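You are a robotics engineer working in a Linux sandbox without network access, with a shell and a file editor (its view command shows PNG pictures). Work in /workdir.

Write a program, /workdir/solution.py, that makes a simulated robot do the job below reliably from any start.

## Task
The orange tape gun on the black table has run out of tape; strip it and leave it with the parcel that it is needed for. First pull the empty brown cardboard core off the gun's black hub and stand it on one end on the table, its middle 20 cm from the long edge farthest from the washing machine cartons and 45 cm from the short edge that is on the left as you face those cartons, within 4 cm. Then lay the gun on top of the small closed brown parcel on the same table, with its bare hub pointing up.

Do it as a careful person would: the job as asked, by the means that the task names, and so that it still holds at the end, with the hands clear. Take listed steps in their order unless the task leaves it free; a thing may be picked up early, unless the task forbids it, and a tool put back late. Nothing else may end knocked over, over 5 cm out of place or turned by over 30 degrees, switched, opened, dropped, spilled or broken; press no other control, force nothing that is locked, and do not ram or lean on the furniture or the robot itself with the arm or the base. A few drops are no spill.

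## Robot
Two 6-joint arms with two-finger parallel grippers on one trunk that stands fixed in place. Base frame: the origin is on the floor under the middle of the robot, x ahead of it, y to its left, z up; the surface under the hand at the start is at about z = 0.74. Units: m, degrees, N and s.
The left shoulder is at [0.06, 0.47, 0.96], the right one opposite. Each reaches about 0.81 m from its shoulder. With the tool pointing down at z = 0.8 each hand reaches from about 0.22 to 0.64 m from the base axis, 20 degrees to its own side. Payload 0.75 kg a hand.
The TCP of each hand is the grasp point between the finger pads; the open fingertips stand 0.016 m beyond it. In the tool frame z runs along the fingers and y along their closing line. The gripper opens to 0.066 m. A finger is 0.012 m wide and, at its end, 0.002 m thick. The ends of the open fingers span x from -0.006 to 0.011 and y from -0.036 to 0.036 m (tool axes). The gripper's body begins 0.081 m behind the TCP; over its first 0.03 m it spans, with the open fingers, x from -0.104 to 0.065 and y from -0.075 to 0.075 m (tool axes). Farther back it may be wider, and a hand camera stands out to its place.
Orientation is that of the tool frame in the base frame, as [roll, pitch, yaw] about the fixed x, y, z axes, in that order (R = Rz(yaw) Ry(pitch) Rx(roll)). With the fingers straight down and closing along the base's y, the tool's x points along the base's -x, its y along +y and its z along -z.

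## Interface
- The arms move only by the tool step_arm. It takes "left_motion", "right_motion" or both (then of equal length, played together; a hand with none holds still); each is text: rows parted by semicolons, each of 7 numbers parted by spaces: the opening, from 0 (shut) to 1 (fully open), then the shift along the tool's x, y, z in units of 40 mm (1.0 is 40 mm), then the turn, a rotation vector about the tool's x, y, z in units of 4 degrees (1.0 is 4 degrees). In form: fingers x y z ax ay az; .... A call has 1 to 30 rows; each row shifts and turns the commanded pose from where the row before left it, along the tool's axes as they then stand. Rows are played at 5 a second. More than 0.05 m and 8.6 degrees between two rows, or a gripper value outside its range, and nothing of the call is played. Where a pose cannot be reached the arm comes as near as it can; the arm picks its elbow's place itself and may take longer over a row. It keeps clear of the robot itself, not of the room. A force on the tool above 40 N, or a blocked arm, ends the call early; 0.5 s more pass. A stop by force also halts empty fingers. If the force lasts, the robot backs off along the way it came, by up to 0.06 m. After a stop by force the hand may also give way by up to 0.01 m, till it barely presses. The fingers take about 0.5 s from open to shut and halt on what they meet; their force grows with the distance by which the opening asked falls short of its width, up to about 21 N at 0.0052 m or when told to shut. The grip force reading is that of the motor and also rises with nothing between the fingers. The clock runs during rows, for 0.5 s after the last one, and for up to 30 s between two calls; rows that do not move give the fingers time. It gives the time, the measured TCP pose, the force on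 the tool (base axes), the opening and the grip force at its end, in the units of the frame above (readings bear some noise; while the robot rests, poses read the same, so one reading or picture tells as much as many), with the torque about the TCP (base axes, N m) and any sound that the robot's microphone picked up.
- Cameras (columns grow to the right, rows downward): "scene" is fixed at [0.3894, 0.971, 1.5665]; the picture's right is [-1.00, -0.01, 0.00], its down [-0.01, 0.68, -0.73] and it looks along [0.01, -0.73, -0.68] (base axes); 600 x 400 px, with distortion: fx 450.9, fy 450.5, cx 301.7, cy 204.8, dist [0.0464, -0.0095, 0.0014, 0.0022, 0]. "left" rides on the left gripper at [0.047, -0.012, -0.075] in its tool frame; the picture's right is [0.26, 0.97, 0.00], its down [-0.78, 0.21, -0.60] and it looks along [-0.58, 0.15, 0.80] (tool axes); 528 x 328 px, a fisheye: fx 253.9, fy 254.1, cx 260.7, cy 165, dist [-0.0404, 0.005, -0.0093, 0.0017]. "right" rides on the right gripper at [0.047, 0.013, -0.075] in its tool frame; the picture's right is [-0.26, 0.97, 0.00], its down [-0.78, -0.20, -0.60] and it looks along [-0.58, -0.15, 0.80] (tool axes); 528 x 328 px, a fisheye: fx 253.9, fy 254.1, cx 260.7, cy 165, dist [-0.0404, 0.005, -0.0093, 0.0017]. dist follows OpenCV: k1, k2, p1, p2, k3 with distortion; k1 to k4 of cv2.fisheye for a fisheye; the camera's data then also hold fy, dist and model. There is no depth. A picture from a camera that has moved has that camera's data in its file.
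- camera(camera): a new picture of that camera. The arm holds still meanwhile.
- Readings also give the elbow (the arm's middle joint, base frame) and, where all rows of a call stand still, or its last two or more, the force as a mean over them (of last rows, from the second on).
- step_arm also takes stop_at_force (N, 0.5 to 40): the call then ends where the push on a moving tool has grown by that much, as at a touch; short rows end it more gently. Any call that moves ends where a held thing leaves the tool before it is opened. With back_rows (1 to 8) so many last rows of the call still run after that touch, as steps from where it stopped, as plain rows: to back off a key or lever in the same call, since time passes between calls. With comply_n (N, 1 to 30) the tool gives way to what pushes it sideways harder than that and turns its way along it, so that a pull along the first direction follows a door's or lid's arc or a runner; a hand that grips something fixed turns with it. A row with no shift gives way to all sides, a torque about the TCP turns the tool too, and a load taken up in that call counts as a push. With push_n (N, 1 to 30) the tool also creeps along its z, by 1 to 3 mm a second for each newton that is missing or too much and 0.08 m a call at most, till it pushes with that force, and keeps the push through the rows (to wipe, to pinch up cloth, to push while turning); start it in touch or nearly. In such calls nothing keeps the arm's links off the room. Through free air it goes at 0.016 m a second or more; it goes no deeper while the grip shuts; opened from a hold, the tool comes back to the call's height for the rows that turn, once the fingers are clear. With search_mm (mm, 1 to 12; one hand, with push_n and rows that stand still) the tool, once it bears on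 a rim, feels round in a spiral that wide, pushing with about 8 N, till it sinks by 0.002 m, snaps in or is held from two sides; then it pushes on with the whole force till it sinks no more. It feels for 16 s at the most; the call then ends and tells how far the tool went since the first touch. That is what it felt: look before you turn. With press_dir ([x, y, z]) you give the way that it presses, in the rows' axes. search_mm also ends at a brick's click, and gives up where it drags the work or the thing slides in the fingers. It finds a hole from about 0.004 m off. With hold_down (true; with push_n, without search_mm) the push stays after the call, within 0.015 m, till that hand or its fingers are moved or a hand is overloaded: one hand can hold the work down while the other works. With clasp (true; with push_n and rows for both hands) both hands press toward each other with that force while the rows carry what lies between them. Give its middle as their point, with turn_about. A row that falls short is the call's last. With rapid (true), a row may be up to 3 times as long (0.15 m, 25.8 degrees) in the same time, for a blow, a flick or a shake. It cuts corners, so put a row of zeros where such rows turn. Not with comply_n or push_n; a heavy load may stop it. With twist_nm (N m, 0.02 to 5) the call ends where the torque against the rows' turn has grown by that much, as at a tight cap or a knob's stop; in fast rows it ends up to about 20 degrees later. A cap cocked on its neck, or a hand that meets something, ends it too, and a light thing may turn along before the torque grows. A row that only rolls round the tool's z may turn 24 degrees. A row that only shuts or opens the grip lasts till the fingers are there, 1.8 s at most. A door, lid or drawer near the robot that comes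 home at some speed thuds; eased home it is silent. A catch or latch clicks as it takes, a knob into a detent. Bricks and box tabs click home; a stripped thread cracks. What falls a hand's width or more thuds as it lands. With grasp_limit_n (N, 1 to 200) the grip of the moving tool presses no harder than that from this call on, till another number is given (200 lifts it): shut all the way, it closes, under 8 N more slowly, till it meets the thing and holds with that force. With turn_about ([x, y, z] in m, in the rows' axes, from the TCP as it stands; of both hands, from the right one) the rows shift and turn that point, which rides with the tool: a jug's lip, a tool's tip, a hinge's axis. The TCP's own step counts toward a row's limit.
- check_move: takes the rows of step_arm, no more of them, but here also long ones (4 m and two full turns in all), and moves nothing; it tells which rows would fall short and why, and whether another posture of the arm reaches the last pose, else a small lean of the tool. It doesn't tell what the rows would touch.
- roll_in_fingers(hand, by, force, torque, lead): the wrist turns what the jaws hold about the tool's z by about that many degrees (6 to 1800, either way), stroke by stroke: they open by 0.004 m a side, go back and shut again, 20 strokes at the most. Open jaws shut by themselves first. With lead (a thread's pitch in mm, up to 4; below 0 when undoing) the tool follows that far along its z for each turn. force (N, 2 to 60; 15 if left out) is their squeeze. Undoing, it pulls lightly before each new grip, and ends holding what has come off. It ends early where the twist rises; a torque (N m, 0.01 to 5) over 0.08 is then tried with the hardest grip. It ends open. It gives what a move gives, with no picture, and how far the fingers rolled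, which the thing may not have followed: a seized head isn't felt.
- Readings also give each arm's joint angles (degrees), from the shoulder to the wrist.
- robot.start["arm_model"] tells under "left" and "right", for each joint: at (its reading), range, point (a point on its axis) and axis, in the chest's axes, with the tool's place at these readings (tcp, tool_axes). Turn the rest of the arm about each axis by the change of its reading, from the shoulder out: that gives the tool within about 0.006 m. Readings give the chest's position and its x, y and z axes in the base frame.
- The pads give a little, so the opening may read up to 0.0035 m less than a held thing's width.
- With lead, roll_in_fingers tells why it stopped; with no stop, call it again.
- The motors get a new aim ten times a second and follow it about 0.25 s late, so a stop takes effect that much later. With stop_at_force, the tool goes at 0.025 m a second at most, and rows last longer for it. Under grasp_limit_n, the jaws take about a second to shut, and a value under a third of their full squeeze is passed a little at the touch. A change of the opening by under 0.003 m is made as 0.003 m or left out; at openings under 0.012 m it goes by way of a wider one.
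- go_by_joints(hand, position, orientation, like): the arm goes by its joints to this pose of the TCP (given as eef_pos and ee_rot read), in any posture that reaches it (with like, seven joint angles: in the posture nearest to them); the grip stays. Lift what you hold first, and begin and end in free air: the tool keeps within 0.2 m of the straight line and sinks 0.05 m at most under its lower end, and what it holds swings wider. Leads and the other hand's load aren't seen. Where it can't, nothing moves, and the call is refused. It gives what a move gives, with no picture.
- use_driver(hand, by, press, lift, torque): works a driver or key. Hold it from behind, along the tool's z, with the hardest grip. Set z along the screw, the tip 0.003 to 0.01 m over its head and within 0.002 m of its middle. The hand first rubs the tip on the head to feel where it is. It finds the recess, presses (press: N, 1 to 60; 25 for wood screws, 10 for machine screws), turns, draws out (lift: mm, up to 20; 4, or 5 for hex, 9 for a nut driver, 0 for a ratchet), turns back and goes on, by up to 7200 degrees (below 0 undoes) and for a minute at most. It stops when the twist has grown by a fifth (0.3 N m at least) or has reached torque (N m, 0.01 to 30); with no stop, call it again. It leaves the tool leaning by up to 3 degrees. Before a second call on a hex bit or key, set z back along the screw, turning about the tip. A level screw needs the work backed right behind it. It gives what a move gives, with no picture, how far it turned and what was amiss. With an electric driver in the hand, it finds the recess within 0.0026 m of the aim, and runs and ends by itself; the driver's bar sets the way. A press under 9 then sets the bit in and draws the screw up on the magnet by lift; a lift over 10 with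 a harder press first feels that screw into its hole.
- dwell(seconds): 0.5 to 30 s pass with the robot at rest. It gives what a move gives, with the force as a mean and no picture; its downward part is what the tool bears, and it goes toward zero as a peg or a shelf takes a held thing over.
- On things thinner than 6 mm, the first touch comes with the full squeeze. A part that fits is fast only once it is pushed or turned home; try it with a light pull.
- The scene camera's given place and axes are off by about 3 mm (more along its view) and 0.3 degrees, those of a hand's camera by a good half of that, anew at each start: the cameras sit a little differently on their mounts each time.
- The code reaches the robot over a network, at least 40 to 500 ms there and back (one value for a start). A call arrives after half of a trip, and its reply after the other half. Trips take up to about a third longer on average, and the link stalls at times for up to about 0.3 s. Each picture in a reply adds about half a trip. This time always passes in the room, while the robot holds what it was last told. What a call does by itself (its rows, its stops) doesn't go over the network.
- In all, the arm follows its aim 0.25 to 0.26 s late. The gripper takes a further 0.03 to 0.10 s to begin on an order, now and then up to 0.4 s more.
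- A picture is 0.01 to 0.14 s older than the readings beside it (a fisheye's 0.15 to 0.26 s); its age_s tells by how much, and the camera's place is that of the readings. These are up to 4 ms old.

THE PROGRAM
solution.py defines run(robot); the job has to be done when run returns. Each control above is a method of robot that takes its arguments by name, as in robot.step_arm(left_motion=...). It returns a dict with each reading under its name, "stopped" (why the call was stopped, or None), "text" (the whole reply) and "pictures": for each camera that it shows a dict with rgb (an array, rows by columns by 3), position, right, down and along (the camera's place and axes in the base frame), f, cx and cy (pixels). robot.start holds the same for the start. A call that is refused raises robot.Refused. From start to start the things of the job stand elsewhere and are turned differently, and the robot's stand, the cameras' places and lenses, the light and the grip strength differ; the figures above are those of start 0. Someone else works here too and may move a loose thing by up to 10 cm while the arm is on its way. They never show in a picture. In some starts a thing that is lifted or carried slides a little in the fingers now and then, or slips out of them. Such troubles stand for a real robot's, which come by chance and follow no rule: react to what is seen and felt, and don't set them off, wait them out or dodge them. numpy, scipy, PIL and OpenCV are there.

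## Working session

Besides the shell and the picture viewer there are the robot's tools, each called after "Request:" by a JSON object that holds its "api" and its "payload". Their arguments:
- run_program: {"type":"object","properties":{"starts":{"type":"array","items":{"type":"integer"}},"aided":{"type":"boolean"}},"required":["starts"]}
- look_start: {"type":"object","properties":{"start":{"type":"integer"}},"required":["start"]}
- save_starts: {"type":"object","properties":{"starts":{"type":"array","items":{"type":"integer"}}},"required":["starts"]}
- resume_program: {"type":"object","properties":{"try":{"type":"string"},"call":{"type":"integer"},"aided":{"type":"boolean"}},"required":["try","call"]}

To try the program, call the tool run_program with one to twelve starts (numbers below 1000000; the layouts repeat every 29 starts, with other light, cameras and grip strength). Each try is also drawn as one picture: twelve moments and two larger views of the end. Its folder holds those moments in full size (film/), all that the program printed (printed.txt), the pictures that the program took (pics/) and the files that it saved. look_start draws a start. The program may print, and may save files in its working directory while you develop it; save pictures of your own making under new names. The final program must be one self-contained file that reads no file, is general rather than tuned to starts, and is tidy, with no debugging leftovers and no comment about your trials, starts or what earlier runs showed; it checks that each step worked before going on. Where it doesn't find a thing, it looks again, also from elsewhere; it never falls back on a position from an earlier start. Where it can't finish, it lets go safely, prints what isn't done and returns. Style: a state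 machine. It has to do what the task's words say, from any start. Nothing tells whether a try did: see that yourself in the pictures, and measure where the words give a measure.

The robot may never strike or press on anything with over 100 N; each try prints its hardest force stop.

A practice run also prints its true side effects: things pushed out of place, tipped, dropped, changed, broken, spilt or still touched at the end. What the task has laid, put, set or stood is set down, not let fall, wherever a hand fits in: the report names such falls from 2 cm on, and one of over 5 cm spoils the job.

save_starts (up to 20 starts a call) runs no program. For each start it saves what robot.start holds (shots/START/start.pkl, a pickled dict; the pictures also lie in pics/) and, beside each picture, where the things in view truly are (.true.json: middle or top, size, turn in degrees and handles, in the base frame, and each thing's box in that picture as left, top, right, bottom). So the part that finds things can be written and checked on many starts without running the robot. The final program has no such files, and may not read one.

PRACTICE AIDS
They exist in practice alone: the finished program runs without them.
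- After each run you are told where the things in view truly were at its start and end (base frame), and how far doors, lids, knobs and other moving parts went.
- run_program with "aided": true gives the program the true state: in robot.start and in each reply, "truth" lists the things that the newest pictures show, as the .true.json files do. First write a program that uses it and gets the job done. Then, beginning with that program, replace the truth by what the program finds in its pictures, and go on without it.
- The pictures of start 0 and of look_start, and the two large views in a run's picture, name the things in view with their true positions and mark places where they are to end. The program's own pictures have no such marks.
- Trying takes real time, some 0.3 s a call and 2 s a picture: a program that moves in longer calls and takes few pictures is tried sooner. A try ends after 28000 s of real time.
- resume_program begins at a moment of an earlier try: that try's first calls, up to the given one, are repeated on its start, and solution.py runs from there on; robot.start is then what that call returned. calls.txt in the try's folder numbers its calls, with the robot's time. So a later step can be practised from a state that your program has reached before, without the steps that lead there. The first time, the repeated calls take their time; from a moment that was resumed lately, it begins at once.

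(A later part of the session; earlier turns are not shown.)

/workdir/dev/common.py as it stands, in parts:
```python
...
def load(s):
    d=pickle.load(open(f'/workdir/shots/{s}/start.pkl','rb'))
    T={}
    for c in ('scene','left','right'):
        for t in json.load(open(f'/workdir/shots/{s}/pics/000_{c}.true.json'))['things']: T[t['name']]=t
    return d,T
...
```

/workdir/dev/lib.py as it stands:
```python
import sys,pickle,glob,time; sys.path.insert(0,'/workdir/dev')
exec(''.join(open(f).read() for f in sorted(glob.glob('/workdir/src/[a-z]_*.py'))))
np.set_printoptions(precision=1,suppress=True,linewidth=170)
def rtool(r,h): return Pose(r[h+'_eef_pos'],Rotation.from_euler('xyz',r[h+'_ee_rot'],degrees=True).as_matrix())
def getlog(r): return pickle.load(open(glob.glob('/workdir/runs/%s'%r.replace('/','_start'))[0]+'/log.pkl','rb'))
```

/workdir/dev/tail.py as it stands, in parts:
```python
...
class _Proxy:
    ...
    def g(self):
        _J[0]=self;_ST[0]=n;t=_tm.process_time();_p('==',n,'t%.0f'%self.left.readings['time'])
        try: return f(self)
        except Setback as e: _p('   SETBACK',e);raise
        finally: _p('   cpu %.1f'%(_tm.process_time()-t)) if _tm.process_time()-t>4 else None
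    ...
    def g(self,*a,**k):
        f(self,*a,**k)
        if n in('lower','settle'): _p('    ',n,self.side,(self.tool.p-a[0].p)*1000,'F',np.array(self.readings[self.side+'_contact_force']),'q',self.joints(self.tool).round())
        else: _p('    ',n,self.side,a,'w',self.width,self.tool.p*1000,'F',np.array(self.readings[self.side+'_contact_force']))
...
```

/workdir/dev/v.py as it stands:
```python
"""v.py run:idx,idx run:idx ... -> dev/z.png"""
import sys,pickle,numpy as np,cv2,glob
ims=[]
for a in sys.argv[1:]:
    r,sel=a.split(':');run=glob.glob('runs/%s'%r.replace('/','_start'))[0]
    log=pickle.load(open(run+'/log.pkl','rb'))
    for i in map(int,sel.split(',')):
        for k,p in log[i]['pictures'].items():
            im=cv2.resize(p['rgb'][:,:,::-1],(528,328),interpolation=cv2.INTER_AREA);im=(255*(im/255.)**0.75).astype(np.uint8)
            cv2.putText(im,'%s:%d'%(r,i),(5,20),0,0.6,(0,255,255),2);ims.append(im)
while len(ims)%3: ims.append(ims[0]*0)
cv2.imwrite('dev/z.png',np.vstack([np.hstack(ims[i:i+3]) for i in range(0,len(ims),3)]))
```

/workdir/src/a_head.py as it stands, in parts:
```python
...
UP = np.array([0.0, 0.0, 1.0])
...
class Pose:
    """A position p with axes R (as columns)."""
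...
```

```bash
cd /workdir; for s in 5 9 17; do echo "#### $s"; sed -n '/== lift_gun/,$p' runs/013_start$s/trace.txt | cut -c1-190 | head -32; done; ls runs/013_start17/film
```

```text
#### 5
== lift_gun t107
     plan_lift 0.20
  pic 19 left t113 ('core', [0.35, 0.202, 0.776], 81.0, 0) ('gun', [0.425, -0.031, 0.782], -86.0, 0) ('parcel', [0.726, 0.201, 0.8], -16.0, 0)
     sight [347.6   3.7 736.1] yaw 3 tilt 3.1 m0.78 s0.52 sp1.0 ok
  pic 20 scene t113 ('core', [0.35, 0.202, 0.776], 81.0, 0) ('gun', [0.425, -0.031, 0.782], -86.0, 0) ('parcel', [0.726, 0.201, 0.8], -16.0, 0)
     sight [733.7 204.2 739.8] yaw 163 tilt 0.0 m0.94 s0.78 sp1.7 ok
  pic 21 left t117 ('core', [0.35, 0.202, 0.776], 81.0, 0) ('gun', [0.425, -0.031, 0.782], -86.0, 0) ('parcel', [0.726, 0.201, 0.8], -16.0, 0)
     sight [334.9   4.5 744.4] yaw 4 tilt 0.7 m0.70 s0.41 sp0.9 ok
     lower left [ 2.  -1.1  4.1] F [ 9.6 -5.5  7.8] q [-45.  41.  90. -75.  25. 101.]
     set_opening left (0,) w 0.0125 [422.3  -2.6 815.4] F [ 2.3 -1.7  8.2]
     hold left 0.0125 [422.3  -2.6 815.4] F [ 2.3 -1.7  8.2]
     hold left 0.0126 [422.8  -1.3 831.8] F [  3.   -4.2 -13.1]
  pic 22 left t126 ('core', [0.35, 0.202, 0.776], 81.0, 0) ('gun', [0.425, -0.029, 0.799], -85.0, 3) ('parcel', [0.726, 0.201, 0.8], -16.0, 0)
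== lay_gun t126
     plan_lay 0.13
     hold left 0.0126 [702.4 239.6 956.9] F [ 2.  -2.5  2.3]
  pic 23 left t132 ('core', [0.35, 0.202, 0.776], 81.0, 0) ('gun', [0.729, 0.235, 0.924], -9.0, 5) ('parcel', [0.726, 0.201, 0.8], -16.0, 0)
  pic 24 scene t132 ('core', [0.35, 0.202, 0.776], 81.0, 0) ('gun', [0.729, 0.235, 0.924], -9.0, 5) ('parcel', [0.726, 0.201, 0.8], -16.0, 0)
     sight [733.8 204.4 739.8] yaw 163 tilt 0.0 m0.64 s0.53 sp2.0 ok
     lower left [-0.1 -1.8  6.4] F [-23.4   9.3  -0.2] q [-24.  43.  61.  23.  31. -32.]
     set_opening left (0.034,) w 0.0335 [703.1 233.8 935.6] F [12.3 -4.4  2.1]
== survey t140
  pic 25 scene t144 ('core', [0.35, 0.202, 0.776], 81.0, 0) ('gun', [0.729, 0.239, 0.903], -10.0, 18) ('parcel', [0.726, 0.201, 0.8], -16.0, 0)
     sight [733.6 204.  739.8] yaw 163 tilt 0.0 m0.68 s0.57 sp2.0 ok
     sight [ 473.7 -311.4  739.8] yaw 0 tilt 0.0 m1.00 s1.00 sp1.2 ok
     sight [357.2 206.6 739.8] yaw 0 tilt 0.0 m0.84 s0.84 sp2.6 ok
     sight [357.2 206.6 739.8] yaw 0 tilt 0.0 m0.84 s0.84 sp2.6 ok
     sight [790.9 322.2 739.8] yaw 106 tilt 0.0 m0.53 s0.45 sp2.5 BAD
   SETBACK the gun is not found
== recover t144
== survey t144
  pic 26 scene t144 ('core', [0.35, 0.202, 0.776], 81.0, 0) ('gun', [0.729, 0.239, 0.903], -10.0, 18) ('parcel', [0.726, 0.201, 0.8], -16.0, 0)
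#### 9
== lift_gun t98
     plan_lift 0.07
  pic 19 left t105 ('core', [0.357, 0.144, 0.776], 39.0, 0) ('gun', [0.324, -0.12, 0.782], -104.0, 0) ('parcel', [0.576, 0.221, 0.8], 110.0, 0)
     sight [256.2 -61.4 740.5] yaw -13 tilt 1.2 m0.80 s0.52 sp1.1 ok
  pic 20 scene t105 ('core', [0.357, 0.144, 0.776], 39.0, 0) ('gun', [0.324, -0.12, 0.782], -104.0, 0) ('parcel', [0.576, 0.221, 0.8], 110.0, 0)
     sight [587.1 223.3 742.1] yaw 110 tilt 0.0 m0.91 s0.81 sp2.2 ok
  pic 21 left t107 ('core', [0.357, 0.144, 0.776], 39.0, 0) ('gun', [0.324, -0.12, 0.782], -104.0, 0) ('parcel', [0.576, 0.221, 0.8], 110.0, 0)
     sight [253.6 -58.7 742.3] yaw -12 tilt 0.5 m0.76 s0.45 sp0.9 ok
     lower left [ 3.7 -1.6  6.2] F [-9.8 16.9 11.2] q [-55.  47.  77. -62.  34.  89.]
     set_opening left (0,) w 0.0125 [337.6 -92.4 815.8] F [ 0.8  5.3 10.6]
     hold left 0.0125 [337.6 -92.4 815.8] F [ 0.8  5.3 10.6]
     hold left 0.0125 [337.5 -94.4 834.8] F [ -0.3   0.8 -14. ]
  pic 22 left t116 ('core', [0.357, 0.144, 0.776], 39.0, 0) ('gun', [0.325, -0.124, 0.802], -102.0, 8) ('parcel', [0.576, 0.221, 0.8], 110.0, 0)
== lay_gun t116
     plan_lay 0.03
     hold left 0.0125 [595.  258.8 962.9] F [ 3.5 -0.3  3.6]
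  pic 23 left t124 ('core', [0.357, 0.144, 0.776], 39.0, 0) ('gun', [0.603, 0.229, 0.928], -59.0, 12) ('parcel', [0.576, 0.221, 0.8], 110.0, 0)
  pic 24 scene t124 ('core', [0.357, 0.144, 0.776], 39.0, 0) ('gun', [0.603, 0.229, 0.927], -59.0, 12) ('parcel', [0.576, 0.221, 0.8], 110.0, 0)
     sight [587.5 221.4 742.1] yaw 110 tilt 0.0 m0.57 s0.50 sp2.5 ok
     lower left [ 1.1 -0.1  3.7] F [ 5.8 -3.5  5. ] q [-12.  28.  87. -51.  41.  76.]
     set_opening left (0.034,) w 0.0343 [598.  254.  937.6] F [ 6.8 -0.4  1.5]
== survey t132
  pic 25 scene t136 ('core', [0.357, 0.144, 0.776], 39.0, 0) ('gun', [0.605, 0.224, 0.903], -58.0, 15) ('parcel', [0.576, 0.221, 0.8], 110.0, 0)
     sight [587.7 222.4 742. ] yaw 110 tilt 0.0 m0.62 s0.55 sp2.4 ok
     sight [ 478.  -361.6  742. ] yaw -0 tilt 0.0 m0.99 s0.99 sp2.4 ok
     sight [365.1 151.9 742.1] yaw -0 tilt 0.0 m0.64 s0.64 sp3.9 ok
     sight [365.1 151.9 742.1] yaw -0 tilt 0.0 m0.64 s0.64 sp3.9 ok
     sight [487.  369.8 742. ] yaw 17 tilt 0.0 m0.46 s0.39 sp2.9 BAD
   SETBACK the gun is not found
== recover t136
== survey t136
  pic 26 scene t136 ('core', [0.357, 0.144, 0.776], 39.0, 0) ('gun', [0.605, 0.224, 0.903], -58.0, 15) ('parcel', [0.576, 0.221, 0.8], 110.0, 0)
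#### 17
== lift_gun t106
     plan_lift 0.09
  pic 19 left t111 ('core', [0.347, 0.198, 0.776], 57.0, 0) ('gun', [0.401, -0.035, 0.782], -87.0, 0) ('parcel', [0.658, 0.204, 0.8], -180.0, 0)
     sight [314.8  -5.6 744. ] yaw 5 tilt 0.7 m0.81 s0.60 sp0.8 ok
  pic 20 scene t111 ('core', [0.347, 0.198, 0.776], 57.0, 0) ('gun', [0.401, -0.035, 0.782], -87.0, 0) ('parcel', [0.658, 0.204, 0.8], -180.0, 0)
     sight [663.1 201.5 744.5] yaw 0 tilt 0.0 m0.87 s0.77 sp1.9 ok
  pic 21 left t114 ('core', [0.347, 0.198, 0.776], 57.0, 0) ('gun', [0.401, -0.035, 0.782], -87.0, 0) ('parcel', [0.658, 0.204, 0.8], -180.0, 0)
     sight [313.9  -4.  744.2] yaw 6 tilt 0.5 m0.78 s0.51 sp0.7 ok
     lower left [5.3 0.5 3.8] F [ 6.5 -1.1 10.4] q [-48.  40.  86. -44.  28.  64.]
     set_opening left (0,) w 0.0116 [404.8  -9.3 817.2] F [1.9 2.5 8.8]
     hold left 0.0116 [404.8  -9.3 817.2] F [1.9 2.5 8.8]
     hold left 0.0116 [407.   -8.5 837.1] F [  1.   -0.2 -13.5]
  pic 22 left t124 ('core', [0.347, 0.198, 0.776], 57.0, 0) ('gun', [0.403, -0.037, 0.803], -84.0, 12) ('parcel', [0.658, 0.204, 0.8], -180.0, 0)
== lay_gun t124
     plan_lay 0.07
     hold left 0.0116 [647.6 231.2 968.2] F [ 4.1 -1.8  3.4]
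  pic 23 left t130 ('core', [0.347, 0.198, 0.776], 57.0, 0) ('gun', [0.672, 0.219, 0.937], -14.0, 13) ('parcel', [0.658, 0.204, 0.8], -180.0, 0)
  pic 24 scene t130 ('core', [0.347, 0.198, 0.776], 57.0, 0) ('gun', [0.672, 0.219, 0.937], -14.0, 13) ('parcel', [0.658, 0.204, 0.8], -180.0, 0)
     sight [662.7 203.  744.5] yaw 0 tilt 0.0 m0.66 s0.59 sp2.1 ok
     lower left [-1.1 -1.8 -1.4] F [ 4.7 -1.6  3.5] q [-24.  38.  64.  10.  45. -22.]
     set_opening left (0.034,) w 0.0336 [647.8 229.4 934.2] F [-7.2  3.6  1.1]
== survey t137
  pic 25 scene t141 ('core', [0.347, 0.198, 0.776], 57.0, 0) ('gun', [0.672, 0.223, 0.903], -13.0, 19) ('parcel', [0.658, 0.204, 0.8], -180.0, 0)
     sight [663.1 201.6 744.5] yaw 0 tilt 0.0 m0.66 s0.59 sp2.1 ok
     sight [ 473.8 -307.4  744.5] yaw -0 tilt 0.0 m0.86 s0.86 sp2.4 ok
     sight [351.8 201.4 744.5] yaw -0 tilt 0.0 m0.54 s0.54 sp3.9 BAD
     sight [351.8 201.4 744.5] yaw -0 tilt 0.0 m0.54 s0.54 sp3.9 BAD
     sight [588.8 261.4 744.5] yaw 77 tilt 0.0 m0.46 s0.40 sp2.4 BAD
   SETBACK the gun is not found
== recover t141
== survey t141
  pic 26 scene t141 ('core', [0.347, 0.198, 0.776], 57.0, 0) ('gun', [0.672, 0.223, 0.903], -13.0, 19) ('parcel', [0.658, 0.204, 0.8], -180.0, 0)
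00_0s.png
01_19s.png
02_31s.png
03_44s.png
04_62s.png
05_80s.png
06_94s.png
07_106s.png
08_112s.png
09_131s.png
10_141s.png
11_144s.png
```

View /workdir/runs/013_start17/film.png

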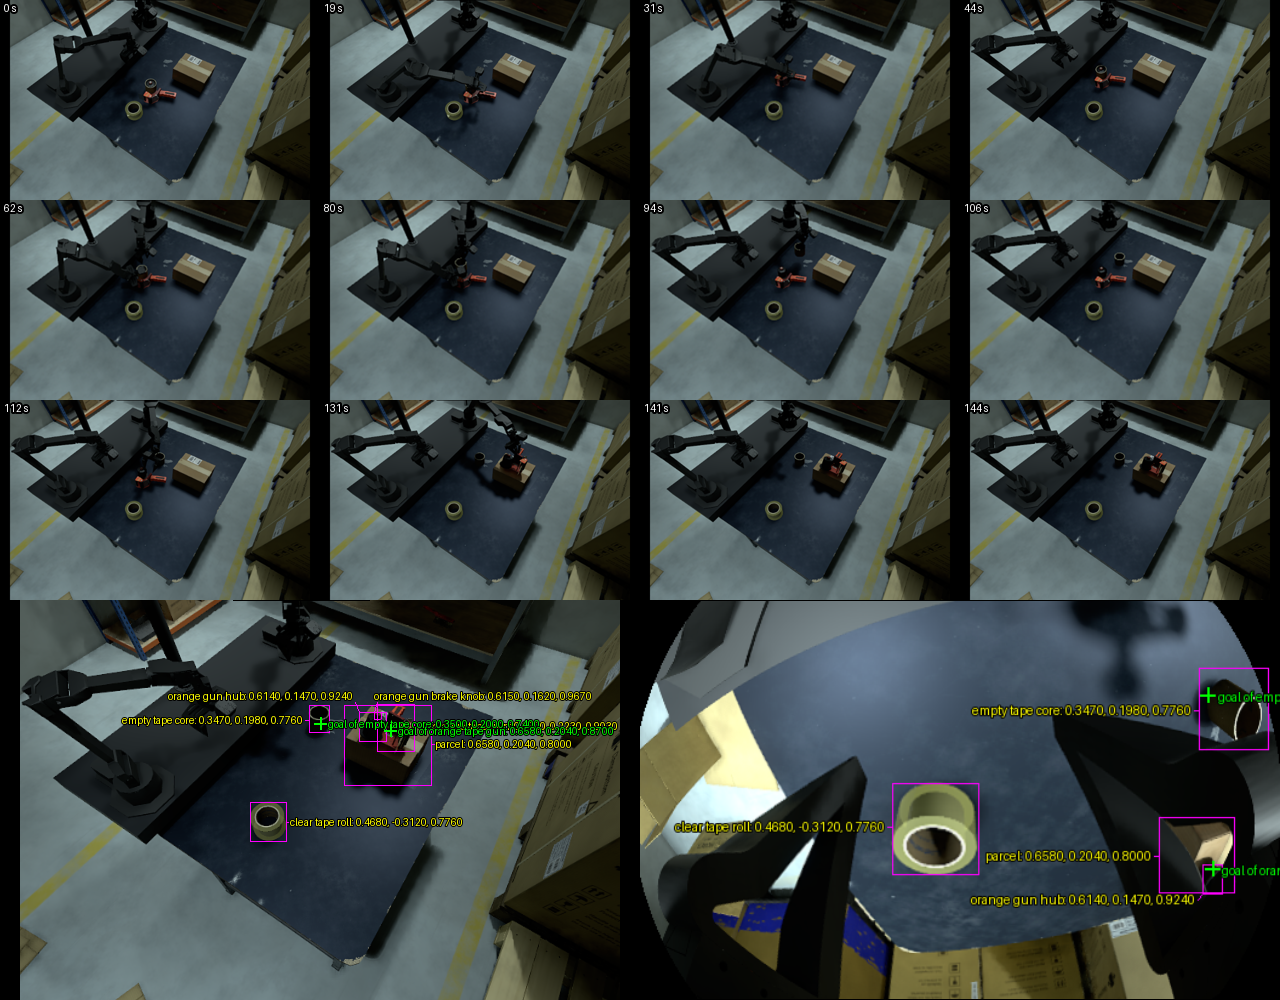

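```bash
cd /workdir; cat > dev/tilt.py <<'E'
exec(open('dev/lib.py').read())
import os
REF={'orange gun brake knob':[0,1,83],'orange gun hub':[0,0,37],'orange gun wiper':[-1,-117,42],'orange gun roller':[64,-97,42],'orange gun tape guide':[91,-79,46],'orange tape gun':[90,-37,42]}
def full_gun(c):
    T={t['name']:t for t in c.get('truth',[])}
    n=[k for k in REF if k in T]
    if len(n)<3: return None
    A=np.array([REF[k] for k in n])*1e-3;B=np.array([T[k]['centre'] for k in n])
    R,r=Rotation.align_vectors(B-B.mean(0),A-A.mean(0));R=R.as_matrix()
    return Pose(B.mean(0)-R@A.mean(0),R),n,r
if __name__=='__main__':
  for run in sorted(glob.glob('runs/'+sys.argv[1])):
    if not os.path.exists(run+'/trace.txt'): continue
    log=pickle.load(open(run+'/log.pkl','rb'))
    for i,c in enumerate(log[1:],1):
        T={t['name']:t for t in c.get('truth',[])};g=T.get('orange tape gun')
        if not g or (g.get('tilt',0)<2 and g['centre'][2]<.79): continue
        f=full_gun(c)
        if f: up=f[0].R.T@UP
        print(run[5:],i,c['st'],c['cam'],g['centre'],g.get('tilt'),g['foot_top_z'],'' if not f else ('handle down %.1f, +y down %.1f n%d r%.1f'%(-np.degrees(up[0]),-np.degrees(up[1]),len(f[1]),f[2]*1000)))
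E
python3 dev/tilt.py '013_start*' | grep -v survey; python3 - <<'E'
import pickle
log=pickle.load(open('/workdir/runs/013_start17/log.pkl','rb'))
for t in log[22]['truth']: print(t)
E
```

```text
013_start10 5 shift_gun right [0.536, -0.118, 0.802] 0 [0.759, 0.846] handle down 0.4, +y down -0.2 n6 r1.3
013_start10 6 shift_gun right [0.418, -0.037, 0.814] 2 [0.768, 0.86] handle down 1.3, +y down -0.7 n6 r1.2
013_start10 22 lift_gun left [0.415, -0.033, 0.804] 10 [0.738, 0.87] handle down 9.5, +y down 2.8 n6 r1.2
013_start10 23 lay_gun left [0.68, 0.18, 0.92] 35 [0.802, 1.038] handle down 24.7, +y down -22.5 n6 r1.3
013_start10 24 lay_gun scene [0.679, 0.18, 0.92] 35 [0.802, 1.038] handle down 24.7, +y down -22.3 n6 r1.1
013_start10 26 lift_gun left [0.676, 0.175, 0.902] 18 [0.822, 0.983] handle down 17.3, +y down 2.7 n6 r1.2
013_start10 28 lift_gun left [0.676, 0.175, 0.903] 18 [0.822, 0.983] handle down 17.1, +y down 2.9 n6 r1.2
013_start10 30 lift_gun left [0.676, 0.175, 0.903] 18 [0.822, 0.983] handle down 17.1, +y down 2.9 n6 r1.4
013_start11 5 shift_gun right [0.481, -0.317, 0.804] 12 [0.735, 0.872] handle down 11.9, +y down 1.0 n6 r1.8
013_start11 6 shift_gun right [0.347, -0.113, 0.8] 1 [0.755, 0.845] handle down 1.2, +y down -0.3 n6 r1.8
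013_start11 22 lift_gun left [0.346, -0.112, 0.807] 9 [0.743, 0.871] handle down 8.0, +y down 3.5 n6 r1.7
013_start11 28 lift_gun left [0.31, -0.096, 0.783] 7 [0.726, 0.841] handle down 6.7, +y down 1.0 n6 r1.6
013_start11 29 lift_gun scene [0.31, -0.096, 0.783] 7 [0.726, 0.841] handle down 6.7, +y down 1.0 n6 r1.6
013_start11 30 lift_gun left [0.31, -0.096, 0.783] 7 [0.726, 0.841] handle down 6.7, +y down 1.0 n6 r1.6
013_start11 31 lift_gun left [0.312, -0.092, 0.789] 9 [0.727, 0.851] handle down 9.0, +y down 1.3 n6 r1.2
013_start12 5 shift_gun right [0.537, -0.215, 0.802] 4 [0.751, 0.854] handle down 4.2, +y down 0.2 n6 r1.3
013_start12 6 shift_gun right [0.385, -0.101, 0.801] 7 [0.743, 0.859] handle down 6.7, +y down 1.0 n6 r1.3
013_start13 13 shift_gun right [0.513, -0.137, 0.799] 5 [0.747, 0.852] handle down 4.6, +y down 0.5 n5 r1.2
013_start13 14 shift_gun right [0.406, -0.083, 0.804] 4 [0.751, 0.857] handle down 4.3, +y down 0.9 n5 r1.4
013_start13 30 lift_gun left [0.404, -0.079, 0.801] 7 [0.742, 0.86] handle down 6.9, +y down 1.8 n6 r1.5
013_start13 31 lay_gun left [0.68, 0.136, 0.925] 12 [0.854, 0.996] handle down 11.5, +y down 3.6 n6 r1.1
013_start13 32 lay_gun scene [0.68, 0.136, 0.925] 12 [0.854, 0.995] handle down 11.3, +y down 3.8 n6 r1.7
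013_start14 5 shift_gun right [0.535, -0.116, 0.805] 1 [0.761, 0.85] handle down 1.2, +y down -0.5 n6 r1.4
013_start14 6 shift_gun right [0.418, -0.037, 0.803] 1 [0.759, 0.848] handle down 1.1, +y down -0.3 n6 r1.4
013_start15 5 shift_gun right [0.483, -0.165, 0.801] 3 [0.751, 0.851] handle down 3.4, +y down 0.1 n6 r1.4
013_start15 6 shift_gun right [0.416, -0.031, 0.809] 2 [0.762, 0.857] handle down 2.2, +y down -0.3 n6 r1.5
013_start15 22 lift_gun left [0.416, -0.029, 0.802] 3 [0.752, 0.853] handle down 2.9, +y down 1.6 n6 r1.5
013_start15 23 lay_gun left [0.61, 0.293, 0.929] 5 [0.876, 0.982] handle down 4.9, +y down 0.1 n6 r1.2
013_start15 24 lay_gun scene [0.609, 0.293, 0.929] 5 [0.876, 0.982] handle down 5.0, +y down 0.2 n6 r1.3
013_start16 5 shift_gun right [0.537, -0.215, 0.803] 4 [0.751, 0.854] handle down 4.5, +y down 0.1 n6 r1.6
013_start16 6 shift_gun right [0.399, -0.08, 0.803] 6 [0.747, 0.86] handle down 5.4, +y down 2.6 n6 r1.3
013_start16 32 lift_gun left [0.402, -0.08, 0.805] 2 [0.759, 0.851] handle down 0.8, +y down 1.4 n6 r1.8
013_start16 33 lay_gun left [0.686, 0.272, 0.928] 3 [0.88, 0.976] handle down 2.3, +y down -0.3 n6 r1.8
013_start16 34 lay_gun scene [0.686, 0.272, 0.928] 3 [0.88, 0.976] handle down 2.4, +y down -0.5 n6 r1.7
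013_start17 5 shift_gun right [0.54, -0.114, 0.803] 1 [0.758, 0.848] handle down 1.2, +y down -0.5 n5 r1.2
013_start17 6 shift_gun right [0.4, -0.038, 0.805] 2 [0.758, 0.852] handle down 1.6, +y down 0.4 n5 r0.8
013_start17 22 lift_gun left [0.403, -0.037, 0.803] 12 [0.734, 0.873] handle down 11.9, +y down 2.1 n6 r1.2
013_start17 23 lay_gun left [0.672, 0.219, 0.937] 13 [0.868, 1.006] handle down 12.9, +y down 0.7 n6 r1.4
013_start17 24 lay_gun scene [0.672, 0.219, 0.937] 13 [0.868, 1.005] handle down 12.5, +y down 0.6 n6 r1.6
013_start5 5 shift_gun right [0.532, -0.119, 0.801] 7 [0.742, 0.859] handle down 7.5, +y down 0.4 n6 r1.6
013_start5 6 shift_gun right [0.429, -0.035, 0.803] 7 [0.746, 0.86] handle down 6.8, +y down -0.3 n6 r1.2
013_start5 22 lift_gun left [0.425, -0.029, 0.799] 3 [0.75, 0.847] handle down 1.9, +y down 1.5 n6 r1.5
013_start5 23 lay_gun left [0.729, 0.235, 0.924] 5 [0.869, 0.98] handle down 5.1, +y down 1.9 n6 r1.2
013_start5 24 lay_gun scene [0.729, 0.235, 0.924] 5 [0.869, 0.98] handle down 5.1, +y down 1.9 n6 r1.2
013_start6 5 shift_gun right [0.484, -0.268, 0.802] 5 [0.748, 0.855] handle down 4.7, +y down 0.5 n6 r1.4
013_start6 6 shift_gun right [0.34, -0.135, 0.812] 13 [0.742, 0.881] handle down 12.4, +y down 1.2 n6 r1.3
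013_start6 22 lift_gun left [0.305, -0.161, 0.802] 4 [0.75, 0.854] handle down 3.3, +y down 2.2 n6 r1.3
013_start6 24 lift_gun left [0.301, -0.142, 0.783] 6 [0.727, 0.839] handle down 6.1, +y down 1.1 n6 r1.2
013_start6 25 lift_gun scene [0.301, -0.142, 0.783] 6 [0.727, 0.839] handle down 6.1, +y down 1.1 n6 r1.2
013_start6 26 lift_gun left [0.301, -0.142, 0.783] 6 [0.727, 0.839] handle down 6.1, +y down 1.1 n6 r1.2
013_start6 27 lift_gun left [0.303, -0.142, 0.792] 8 [0.731, 0.854] handle down 8.1, +y down 2.5 n6 r1.0
013_start6 32 lift_gun left [0.301, -0.143, 0.804] 3 [0.756, 0.852] handle down 1.3, +y down 2.2 n6 r1.5
013_start7 5 shift_gun right [0.539, -0.215, 0.804] 0 [0.761, 0.848] handle down 0.1, +y down -0.2 n6 r1.4
013_start7 6 shift_gun right [0.364, -0.128, 0.804] 5 [0.752, 0.856] handle down 4.9, +y down -0.4 n6 r1.8
013_start7 22 lift_gun left [0.36, -0.118, 0.79] 7 [0.733, 0.847] handle down 6.4, +y down 0.6 n6 r1.5
013_start7 27 lift_gun left [0.353, -0.113, 0.804] 3 [0.753, 0.855] handle down 3.5, +y down 1.2 n6 r1.6
013_start7 28 lay_gun left [0.667, 0.094, 0.92] 8 [0.861, 0.98] handle down 7.4, +y down 1.5 n6 r1.3
013_start7 29 lay_gun scene [0.667, 0.094, 0.92] 8 [0.86, 0.98] handle down 7.4, +y down 1.5 n6 r1.3
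013_start9 5 shift_gun right [0.538, -0.164, 0.804] 2 [0.757, 0.85] handle down 1.8, +y down -0.4 n6 r1.3
013_start9 6 shift_gun right [0.372, -0.077, 0.808] 10 [0.746, 0.869] handle down 9.2, +y down -0.3 n6 r1.6
013_start9 22 lift_gun left [0.325, -0.124, 0.802] 8 [0.74, 0.863] handle down 7.8, +y down 2.3 n6 r1.5
013_start9 23 lay_gun left [0.603, 0.229, 0.928] 12 [0.858, 0.997] handle down 12.0, +y down 1.6 n6 r1.2
013_start9 24 lay_gun scene [0.603, 0.229, 0.927] 12 [0.858, 0.997] handle down 12.4, +y down 1.7 n6 r1.2
{'name': 'empty tape core', 'centre': [0.347, 0.198, 0.776], 'size': [0.084, 0.084, 0.072], 'yaw': 57.0, 'tilt': 0, 'foot_top_z': [0.74, 0.812]}
{'name': 'packing table', 'top': [0.555, 0.05, 0.74], 'size': [1.16, 0.77], 'yaw': -90.0}
{'name': 'orange tape gun', 'centre': [0.403, -0.037, 0.803], 'size': [0.164, 0.241, 0.084], 'yaw': -84.0, 'tilt': 12, 'foot_top_z': [0.734, 0.873]}
{'name': 'parcel', 'centre': [0.658, 0.204, 0.8], 'size': [0.26, 0.2, 0.12], 'yaw': -180.0, 'tilt': 0, 'foot_top_z': [0.74, 0.86]}
{'name': 'orange gun tape guide', 'centre': [0.409, -0.078, 0.808], 'handles': [[0.435, -0.067, 0.825]], 'moves': 'turns', 'axis': [0.2, 0.06, 0.98], 'pivot': [0.412, -0.063, 0.801], 'now': -0.2, 'shut_open': [0.0, 38.0]}
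{'name': 'orange gun hub spring', 'centre': [0.325, 0.023, 0.811], 'moves': 'slides', 'axis': [-0.42, -0.9, 0.14], 'now': -0.0, 'shut_open': [0.0, 0.004]}
{'name': 'orange gun brake knob', 'centre': [0.319, -0.006, 0.86], 'handles': [[0.319, -0.006, 0.861]], 'moves': 'turns', 'axis': [-0.2, -0.06, -0.98], 'pivot': [0.302, -0.011, 0.779], 'now': 0.0, 'shut_open': [0.0, 180.0]}
{'name': 'orange gun roller', 'centre': [0.384, -0.099, 0.811], 'moves': 'turns', 'axis': [0.2, 0.06, 0.98], 'pivot': [0.376, -0.102, 0.77], 'now': -0.1, 'shut_open': [0.0, 360.0]}
{'name': 'orange gun hub', 'centre': [0.31, -0.009, 0.816], 'moves': 'turns', 'axis': [0.2, 0.06, 0.98], 'pivot': [0.302, -0.011, 0.779], 'now': -1.7, 'shut_open': [0.0, 360.0]}
{'name': 'orange gun wiper', 'centre': [0.323, -0.126, 0.825], 'moves': 'turns', 'axis': [-0.2, -0.06, -0.98], 'pivot': [0.342, -0.119, 0.819], 'now': -0.0, 'shut_open': [-20.0, 50.0]}
{'name': 'clear tape roll', 'centre': [0.468, -0.312, 0.776], 'size': [0.116, 0.116, 0.072], 'yaw': -165.0, 'tilt': 0, 'foot_top_z': [0.74, 0.812]}
```

```bash
cd /workdir; python3 dev/v.py 013/17:19,21,22,23,24,25
```

```text
(no output)
```

View /workdir/dev/z.png

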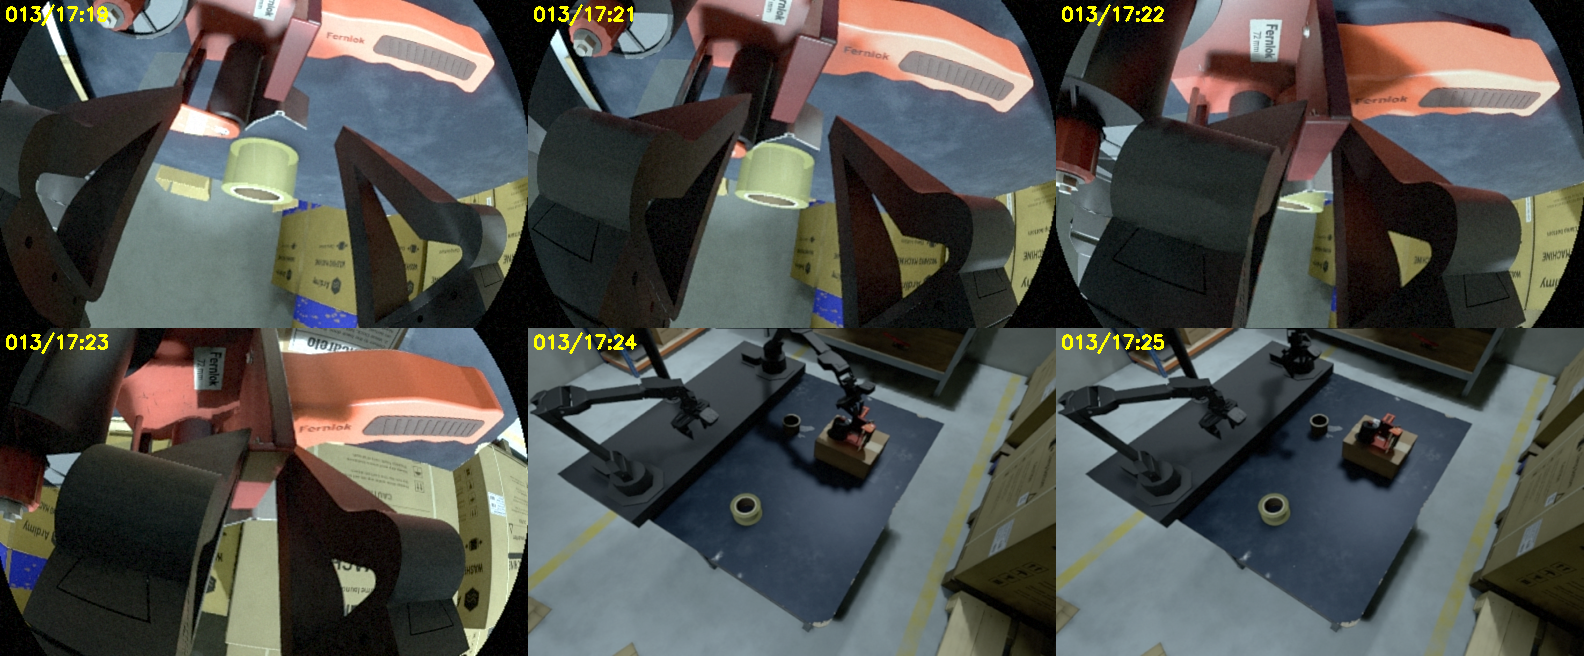

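```bash
cd /workdir; python3 dev/v.py 013/11:5,6 013/6:5,6 013/9:5,6; for s in 11 6 9; do sed -n '/== shift_gun/,/== survey/p' runs/013_start$s/trace.txt | grep -E "hold|lower|set_op|sight" | cut -c1-150; done
```

```text
     sight [ 395.  -277.5  740.5] yaw 2 tilt 3.0 m0.85 s0.47 sp0.9 ok
     sight [542.7 130.8 737.6] yaw 111 tilt 0.0 m0.79 s0.70 sp2.6 ok
     sight [ 398.  -280.3  737.2] yaw 1 tilt 0.6 m0.72 s0.28 sp0.8 ok
     lower right [0.7 0.3 0.4] F [4.9 0.9 5.8] q [ 21.  32.  92.   3.  56. -78.]
     set_opening right (0,) w 0.0119 [ 484.6 -300.9  812.8] F [ 0.2 -0.9  6.7]
     hold right 0.0119 [ 484.6 -300.9  812.8] F [ 0.2 -0.9  6.7]
     hold right 0.0105 [ 483.6 -300.4  832.5] F [ 20.7   7.6 -10.9]
     hold right 0.0127 [340.3 -99.  837.5] F [-10.8 -16.   -3.4]
     lower right [1.  2.5 6.6] F [-1.7  2.5 14.9] q [ 52.  32.  91.   3.  55. -61.]
     set_opening right (0.034,) w 0.0338 [339.7 -95.6 820. ] F [0.4 1.5 1. ]
     sight [ 399.6 -241.4  735.6] yaw 3 tilt 3.2 m0.78 s0.39 sp1.3 ok
     sight [606.2  16.4 737.9] yaw 168 tilt 0.0 m0.97 s0.86 sp1.7 ok
     sight [ 397.4 -233.5  737. ] yaw 3 tilt 0.2 m0.65 s0.23 sp1.1 ok
     lower right [0.6 0.9 0.2] F [2.5 1.1 4.9] q [ 29.  36.  85.  -3.  59. -69.]
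     set_opening right (0,) w 0.0122 [ 484.4 -249.3  811.8] F [-1.4 -0.3  6.1]
     hold right 0.0122 [ 484.4 -249.3  811.8] F [-1.4 -0.3  6.1]
     hold right 0.0119 [ 483.9 -250.   830.9] F [19.  10.1 -9.3]
     hold right 0.0106 [ 351.3 -120.5  838.5] F [-10.5 -14.3  -4.2]
     lower right [-0.9 -0.6 -0.1] F [1.9 0.8 2.3] q [ 51.  32.  93.  -3.  57. -28.]
     set_opening right (0.034,) w 0.0335 [ 346.6 -122.   811.5] F [1.3 3.3 3.7]
     sight [ 448.1 -120.4  749.2] yaw -2 tilt 2.9 m0.95 s0.64 sp0.6 ok
     sight [580.1 221.  745.6] yaw 110 tilt 0.0 m0.91 s0.80 sp2.2 ok
     sight [ 452.3 -124.9  745.4] yaw -3 tilt 0.4 m0.87 s0.48 sp0.6 ok
     lower right [ 0.4 -2.2 -1.1] F [5.2 0.1 8.1] q [ 23.  46.  71.  37.  58. -88.]
     set_opening right (0,) w 0.0123 [ 538.  -160.1  819.2] F [ 1.8 -2.2  7.4]
     hold right 0.0123 [ 538.  -160.1  819.2] F [ 1.8 -2.2  7.4]
     hold right 0.0123 [ 539.9 -160.5  839.7] F [ 11.5   4.5 -11.7]
     hold right 0.0115 [378.5 -71.3 844.1] F [ 14.9  11.8 -11. ]
     lower right [1.6 0.7 0.8] F [5.8 4.4 3.5] q [ 41.  32.  98.  45.  38. -86.]
     set_opening right (0.034,) w 0.0335 [377.1 -71.6 818.5] F [4.8 3.4 2.6]
```

View /workdir/dev/z.png

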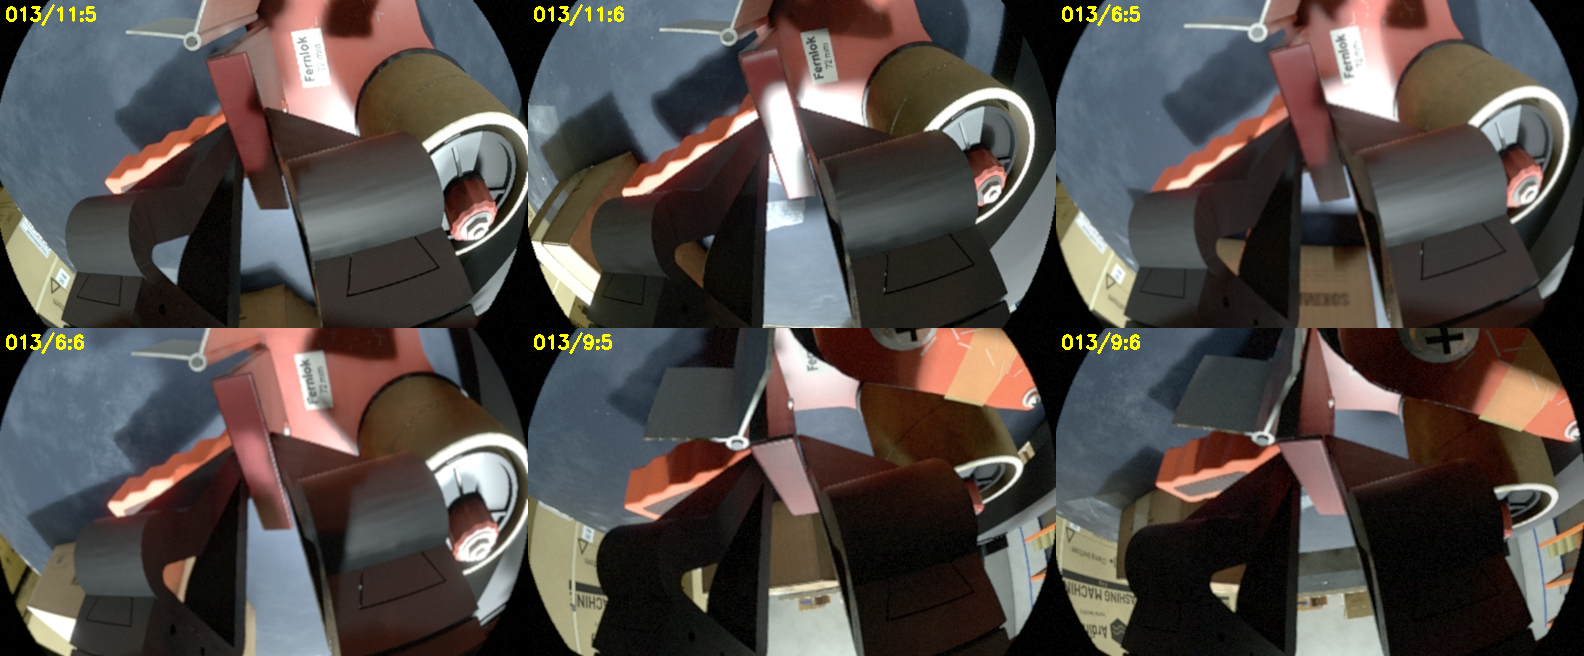

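```bash
cd /workdir; for s in 6 7 11; do echo "#### $s"; grep -E "plan_spot" runs/013_start$s/trace.txt; sed -n '/== lift_gun/,$p' runs/013_start$s/trace.txt | grep -v "sight" | sed "s/('parcel.*//" | cut -c1-150 | head -22; done; echo "#### 13"; grep -B8 -A3 STOP runs/013_start13/trace.txt | grep -v sight| sed "s/('parcel.*//" | cut -c1-150
```

```text
#### 6
     plan_spot 1.24 [270. -80. 740.] -15
     plan_spot 1.51 [270.  -80.  737.9] -15
== lift_gun t108
     plan_lift 0.25
  pic 19 left t114 ('core', [0.3, 0.053, 0.776], 77.0, 0) ('gun', [0.304, -0.161, 0.782], -97.0, 0) 
  pic 20 scene t114 ('core', [0.3, 0.053, 0.776], 77.0, 0) ('gun', [0.304, -0.161, 0.782], -97.0, 0) 
  pic 21 left t117 ('core', [0.3, 0.053, 0.776], 77.0, 0) ('gun', [0.304, -0.161, 0.782], -97.0, 0) 
     lower left [ 2.5 -0.6  7.6] F [-1.8  6.4  9.5] q [-61.  49.  72. -56.  26.  71.]
     set_opening left (0,) w 0.0127 [ 313.9 -132.9  821.4] F [ 5.2 -1.4  9.7]
     hold left 0.0127 [ 313.9 -132.9  821.4] F [ 5.2 -1.4  9.7]
     hold left 0.0127 [ 315.2 -131.9  840.6] F [ 11.7 -20.2 -12.8]
  pic 22 left t128 ('core', [0.3, 0.053, 0.776], 77.0, 0) ('gun', [0.305, -0.161, 0.802], -96.0, 4) 
== lay_gun t128
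     plan_lay 0.13
   STOP 130.3 stopped in row 4 (left hand): the force on the tool passed its limit at 40 N (the readings are from after the stop); the commanded pose 
   SETBACK stopped in row 4 (left hand): the force on the tool passed its limit at 40 N (the readings are from after the stop); the commanded pose is 
== recover t130
     set_opening left (0.02,) w 0.0197 [ 315.6 -124.3  842.6] F [-6.4 11.  -0.6]
== survey t134
  pic 23 scene t138 ('core', [0.3, 0.053, 0.776], 77.0, 0) ('gun', [0.301, -0.142, 0.783], -100.0, 6) 
== choose t138
     spot_risk 0.40
== lift_gun t138
     plan_lift 0.40
#### 7
     plan_spot 0.66 [290. -60. 740.] -15
== lift_gun t92
     plan_lift 0.26
  pic 19 left t99 ('core', [0.349, 0.093, 0.776], 46.0, 0) ('gun', [0.362, -0.12, 0.782], -106.0, 0) 
  pic 20 scene t99 ('core', [0.349, 0.093, 0.776], 46.0, 0) ('gun', [0.362, -0.12, 0.782], -106.0, 0) 
  pic 21 left t101 ('core', [0.349, 0.093, 0.776], 46.0, 0) ('gun', [0.362, -0.12, 0.782], -106.0, 0) 
     lower left [ 3.3 -0.8  6.5] F [-12.4  16.    6. ] q [-52.  53.  66. -54.  40.  88.]
     set_opening left (0,) w 0.0124 [ 368.1 -100.   813.6] F [-11.7  15.5   7.3]
     hold left 0.0124 [ 368.1 -100.   813.6] F [-11.7  15.5   7.3]
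     hold left 0.0124 [365.3 -98.  821.1] F [ 12.8 -15.8 -22.6]
  pic 22 left t111 ('core', [0.349, 0.093, 0.776], 46.0, 0) ('gun', [0.36, -0.118, 0.79], -106.0, 7) 
== lay_gun t111
     plan_lay 0.15
   STOP 112.4 stopped in row 3 (left hand): the force on the tool passed its limit at 40 N (the readings are from after the stop); the commanded pose 
   SETBACK stopped in row 3 (left hand): the force on the tool passed its limit at 40 N (the readings are from after the stop); the commanded pose is 
== recover t112
     set_opening left (0.02,) w 0.0204 [362.9 -96.  819.3] F [ 2.7 -2.   0. ]
== survey t115
  pic 23 scene t120 ('core', [0.349, 0.093, 0.776], 46.0, 0) ('gun', [0.352, -0.112, 0.782], -107.0, 0) 
== choose t120
     spot_risk 0.31
== lift_gun t120
     plan_lift 0.31
#### 11
     plan_spot 1.08 [ 250. -100.  740.] 15
     plan_spot 1.15 [ 250.  -100.   737.6] 15
     plan_spot 1.01 [ 310.  -120.   736.9] 0
     plan_spot 1.08 [ 310.  -140.   737.6] 0
== lift_gun t95
     plan_lift 0.25
  pic 19 left t99 ('core', [0.315, 0.009, 0.776], 79.0, 0) ('gun', [0.345, -0.106, 0.782], -75.0, 0) 
  pic 20 scene t99 ('core', [0.353, 0.022, 0.776], 79.0, 0) ('gun', [0.345, -0.106, 0.782], -75.0, 0) 
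  pic 21 left t101 ('core', [0.353, 0.022, 0.776], 79.0, 0) ('gun', [0.345, -0.106, 0.782], -75.0, 0) 
     lower left [3.2 0.1 4. ] F [-1.2  3.5  9.3] q [-63.  47.  68.  -3.  38.   6.]
     set_opening left (0,) w 0.0119 [337.2 -89.2 815. ] F [-0.9  4.2  7.7]
     hold left 0.0119 [337.2 -89.2 815. ] F [-0.9  4.2  7.7]
     hold left 0.0116 [335.5 -91.1 837.7] F [ 14.1 -27.5 -10.1]
  pic 22 left t109 ('core', [0.353, 0.022, 0.776], 79.0, 0) ('gun', [0.346, -0.112, 0.807], -73.0, 9) 
== lay_gun t109
     plan_lay 0.03
   STOP 110.3 stopped in row 5 (left hand): the force on the tool passed its limit at 40 N (the readings are from after the stop); the commanded pose 
   SETBACK stopped in row 5 (left hand): the force on the tool passed its limit at 40 N (the readings are from after the stop); the commanded pose is 
== recover t110
     set_opening left (0.02,) w 0.0197 [333.2 -84.7 851. ] F [-7.7 13.8 -2.3]
== survey t114
  pic 23 scene t117 ('core', [0.347, 0.03, 0.776], 79.0, 0) ('gun', [0.315, -0.096, 0.782], -77.0, 0) 
== choose t117
     spot_risk 0.68
     plan_spot 1.01 [ 310.  -120.   736.9] 0
== lift_gun t117
#### 13
  pic 7 scene t39 ('core', [0.461, -0.058, 0.783], 60.0, 0) ('gun', [0.544, -0.109, 0.782], -98.0, 0) 
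  pic 8 right t42 ('core', [0.461, -0.058, 0.783], 60.0, 0) ('gun', [0.544, -0.109, 0.782], -98.0, 0) 
     lower right [ 0.5 -1.1 -0.2] F [3.9 1.9 6.1] q [ 31.  52.  60.  27.  55. -73.]
     set_opening right (0,) w 0.012 [542.1 -99.7 808.8] F [-7.3 -6.6  4.7]
     hold right 0.012 [542.1 -99.7 808.8] F [-7.3 -6.6  4.7]
   STOP 48.7 stopped in row 2 (right hand): the force on the tool passed its limit at 40 N (the readings are from after the stop); the commanded pose 
   SETBACK stopped in row 2 (right hand): the force on the tool passed its limit at 40 N (the readings are from after the stop); the commanded pose is
== recover t49
     set_opening right (0.02,) w 0.0199 [ 537.1 -103.3  809.3] F [-8.5 -5.5  0.8]
== survey t52
   STOP 53.2 stopped in row 2 (right hand): the force on the tool passed its limit at 40 N (the readings are from after the stop); the commanded pose 
   SETBACK stopped in row 2 (right hand): the force on the tool passed its limit at 40 N (the readings are from after the stop); the commanded pose is
== recover t53
     set_opening right (0.066,) w 0.0658 [ 530.1 -106.6  834.1] F [-22.9 -11.9   0.9]
```

```bash
cd /workdir; for s in 12 14; do echo "#### $s"; sed -n '/== pull_core/,$p' runs/013_start$s/trace.txt | grep -v "sight" | sed "s/('parcel.*//" | cut -c1-150 | tail -12; done; for s in 14 16; do echo "#### $s"; grep -B7 "SETBACK the gun is not where" runs/013_start$s/trace.txt | sed "s/('parcel.*//" | cut -c1-150; done
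```

```text
#### 12
  pic 14 left t73 ('core', [0.307, -0.033, 0.882], 45.0, 1) ('gun', [0.382, -0.092, 0.782], -104.0, 0) 
     set_opening right (0,) w 0.0 [ 311.5 -129.9  841.5] F [-3.  -4.5 20.3]
== stand_core t79
     plan_core_place 0.01
     plan_stand 0.01
  pic 15 scene t82 ('core', [0.353, 0.093, 0.778], 44.0, 2) ('gun', [0.382, -0.092, 0.782], -104.0, 0) 
   STOP 83.7 stopped in row 1 (left hand): the held thing left the tool; the commanded pose is now the measured one
   SETBACK stopped in row 1 (left hand): the held thing left the tool; the commanded pose is now the measured one
== recover t84
     set_opening left (0.02,) w 0.0201 [335.8 141.1 917.1] F [ 2.1 -3.   0.9]
== survey t87
  pic 16 scene t89 ('core', [0.354, 0.092, 0.776], 44.0, 0) ('gun', [0.382, -0.092, 0.782], -104.0, 0) 
#### 14
     hold left 0.0032 [298.8  27.3 929.5] F [ 2.  -2.1 -7.1]
  pic 16 left t103 ('core', [0.331, 0.009, 0.882], 59.0, 1) ('gun', [0.42, -0.029, 0.782], -91.0, 0) 
     set_opening right (0,) w 0.0 [362.8 -92.2 840.7] F [-3.1 -1.8 20.4]
== stand_core t111
     plan_core_place 0.00
     plan_stand 0.02
   STOP 114.2 stopped in row 9 (left hand): the held thing left the tool; the commanded pose is now the measured one
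   SETBACK stopped in row 9 (left hand): the held thing left the tool; the commanded pose is now the measured one
== recover t114
     set_opening left (0.02,) w 0.02 [308.4 156.8 953.8] F [-1.1  3.1 -1.6]
== survey t118
  pic 17 scene t123 ('core', [0.242, 0.174, 0.776], 58.0, 0) ('gun', [0.419, -0.031, 0.782], -91.0, 0) 
#### 14
== choose t45
     spot_risk 0.23
== pin_gun t45
     plan_pull 0.05
  pic 8 left t51 ('core', [0.328, 0.007, 0.782], 58.0, 0) ('gun', [0.416, -0.035, 0.782], -92.0, 0) 
     sight [349.2  -8.  724.5] yaw 2 tilt 11.0 m0.45 s0.28 sp1.4 BAD
     sight [349.2  -8.  724.5] yaw 2 tilt 11.0 m0.45 s0.28 sp1.4 BAD
   SETBACK the gun is not where it was
#### 16
     sight [310.9 -23.8 733.7] yaw -2 tilt 2.6 m0.87 s0.47 sp0.6 ok
  pic 9 scene t45 ('core', [0.307, -0.036, 0.783], 57.0, 0) ('gun', [0.395, -0.079, 0.782], -93.0, 0) 
     sight [698.6 243.3 735.1] yaw 12 tilt 0.0 m0.81 s0.72 sp2.7 ok
  pic 10 right t50 ('core', [0.307, -0.036, 0.783], 57.0, 0) ('gun', [0.395, -0.079, 0.782], -93.0, 0) 
     sight [298.4 -36.7 727.9] yaw -0 tilt 1.4 m0.88 s0.71 sp1.1 ok
  pic 11 right t52 ('core', [0.307, -0.036, 0.783], 57.0, 0) ('gun', [0.395, -0.079, 0.782], -93.0, 0) 
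     sight [298.4 -30.8 724.7] yaw -4 tilt 0.5 m0.31 s0.10 sp2.7 BAD
   SETBACK the gun is not where it was
--
     sight [312.5 -29.  734. ] yaw -2 tilt 0.3 m0.87 s0.49 sp0.7 ok
  pic 14 scene t73 ('core', [0.307, -0.036, 0.783], 57.0, 0) ('gun', [0.395, -0.079, 0.782], -93.0, 0) 
     sight [698.  244.4 734.1] yaw 12 tilt 0.0 m0.82 s0.73 sp2.7 ok
  pic 15 right t78 ('core', [0.307, -0.036, 0.783], 57.0, 0) ('gun', [0.395, -0.079, 0.782], -93.0, 0) 
     sight [296.1 -38.7 728.3] yaw -1 tilt 0.2 m0.86 s0.68 sp1.1 ok
  pic 16 right t80 ('core', [0.307, -0.036, 0.783], 57.0, 0) ('gun', [0.395, -0.079, 0.782], -93.0, 0) 
     sight [297.9 -31.1 723.9] yaw -3 tilt 0.3 m0.31 s0.10 sp2.8 BAD
   SETBACK the gun is not where it was
```

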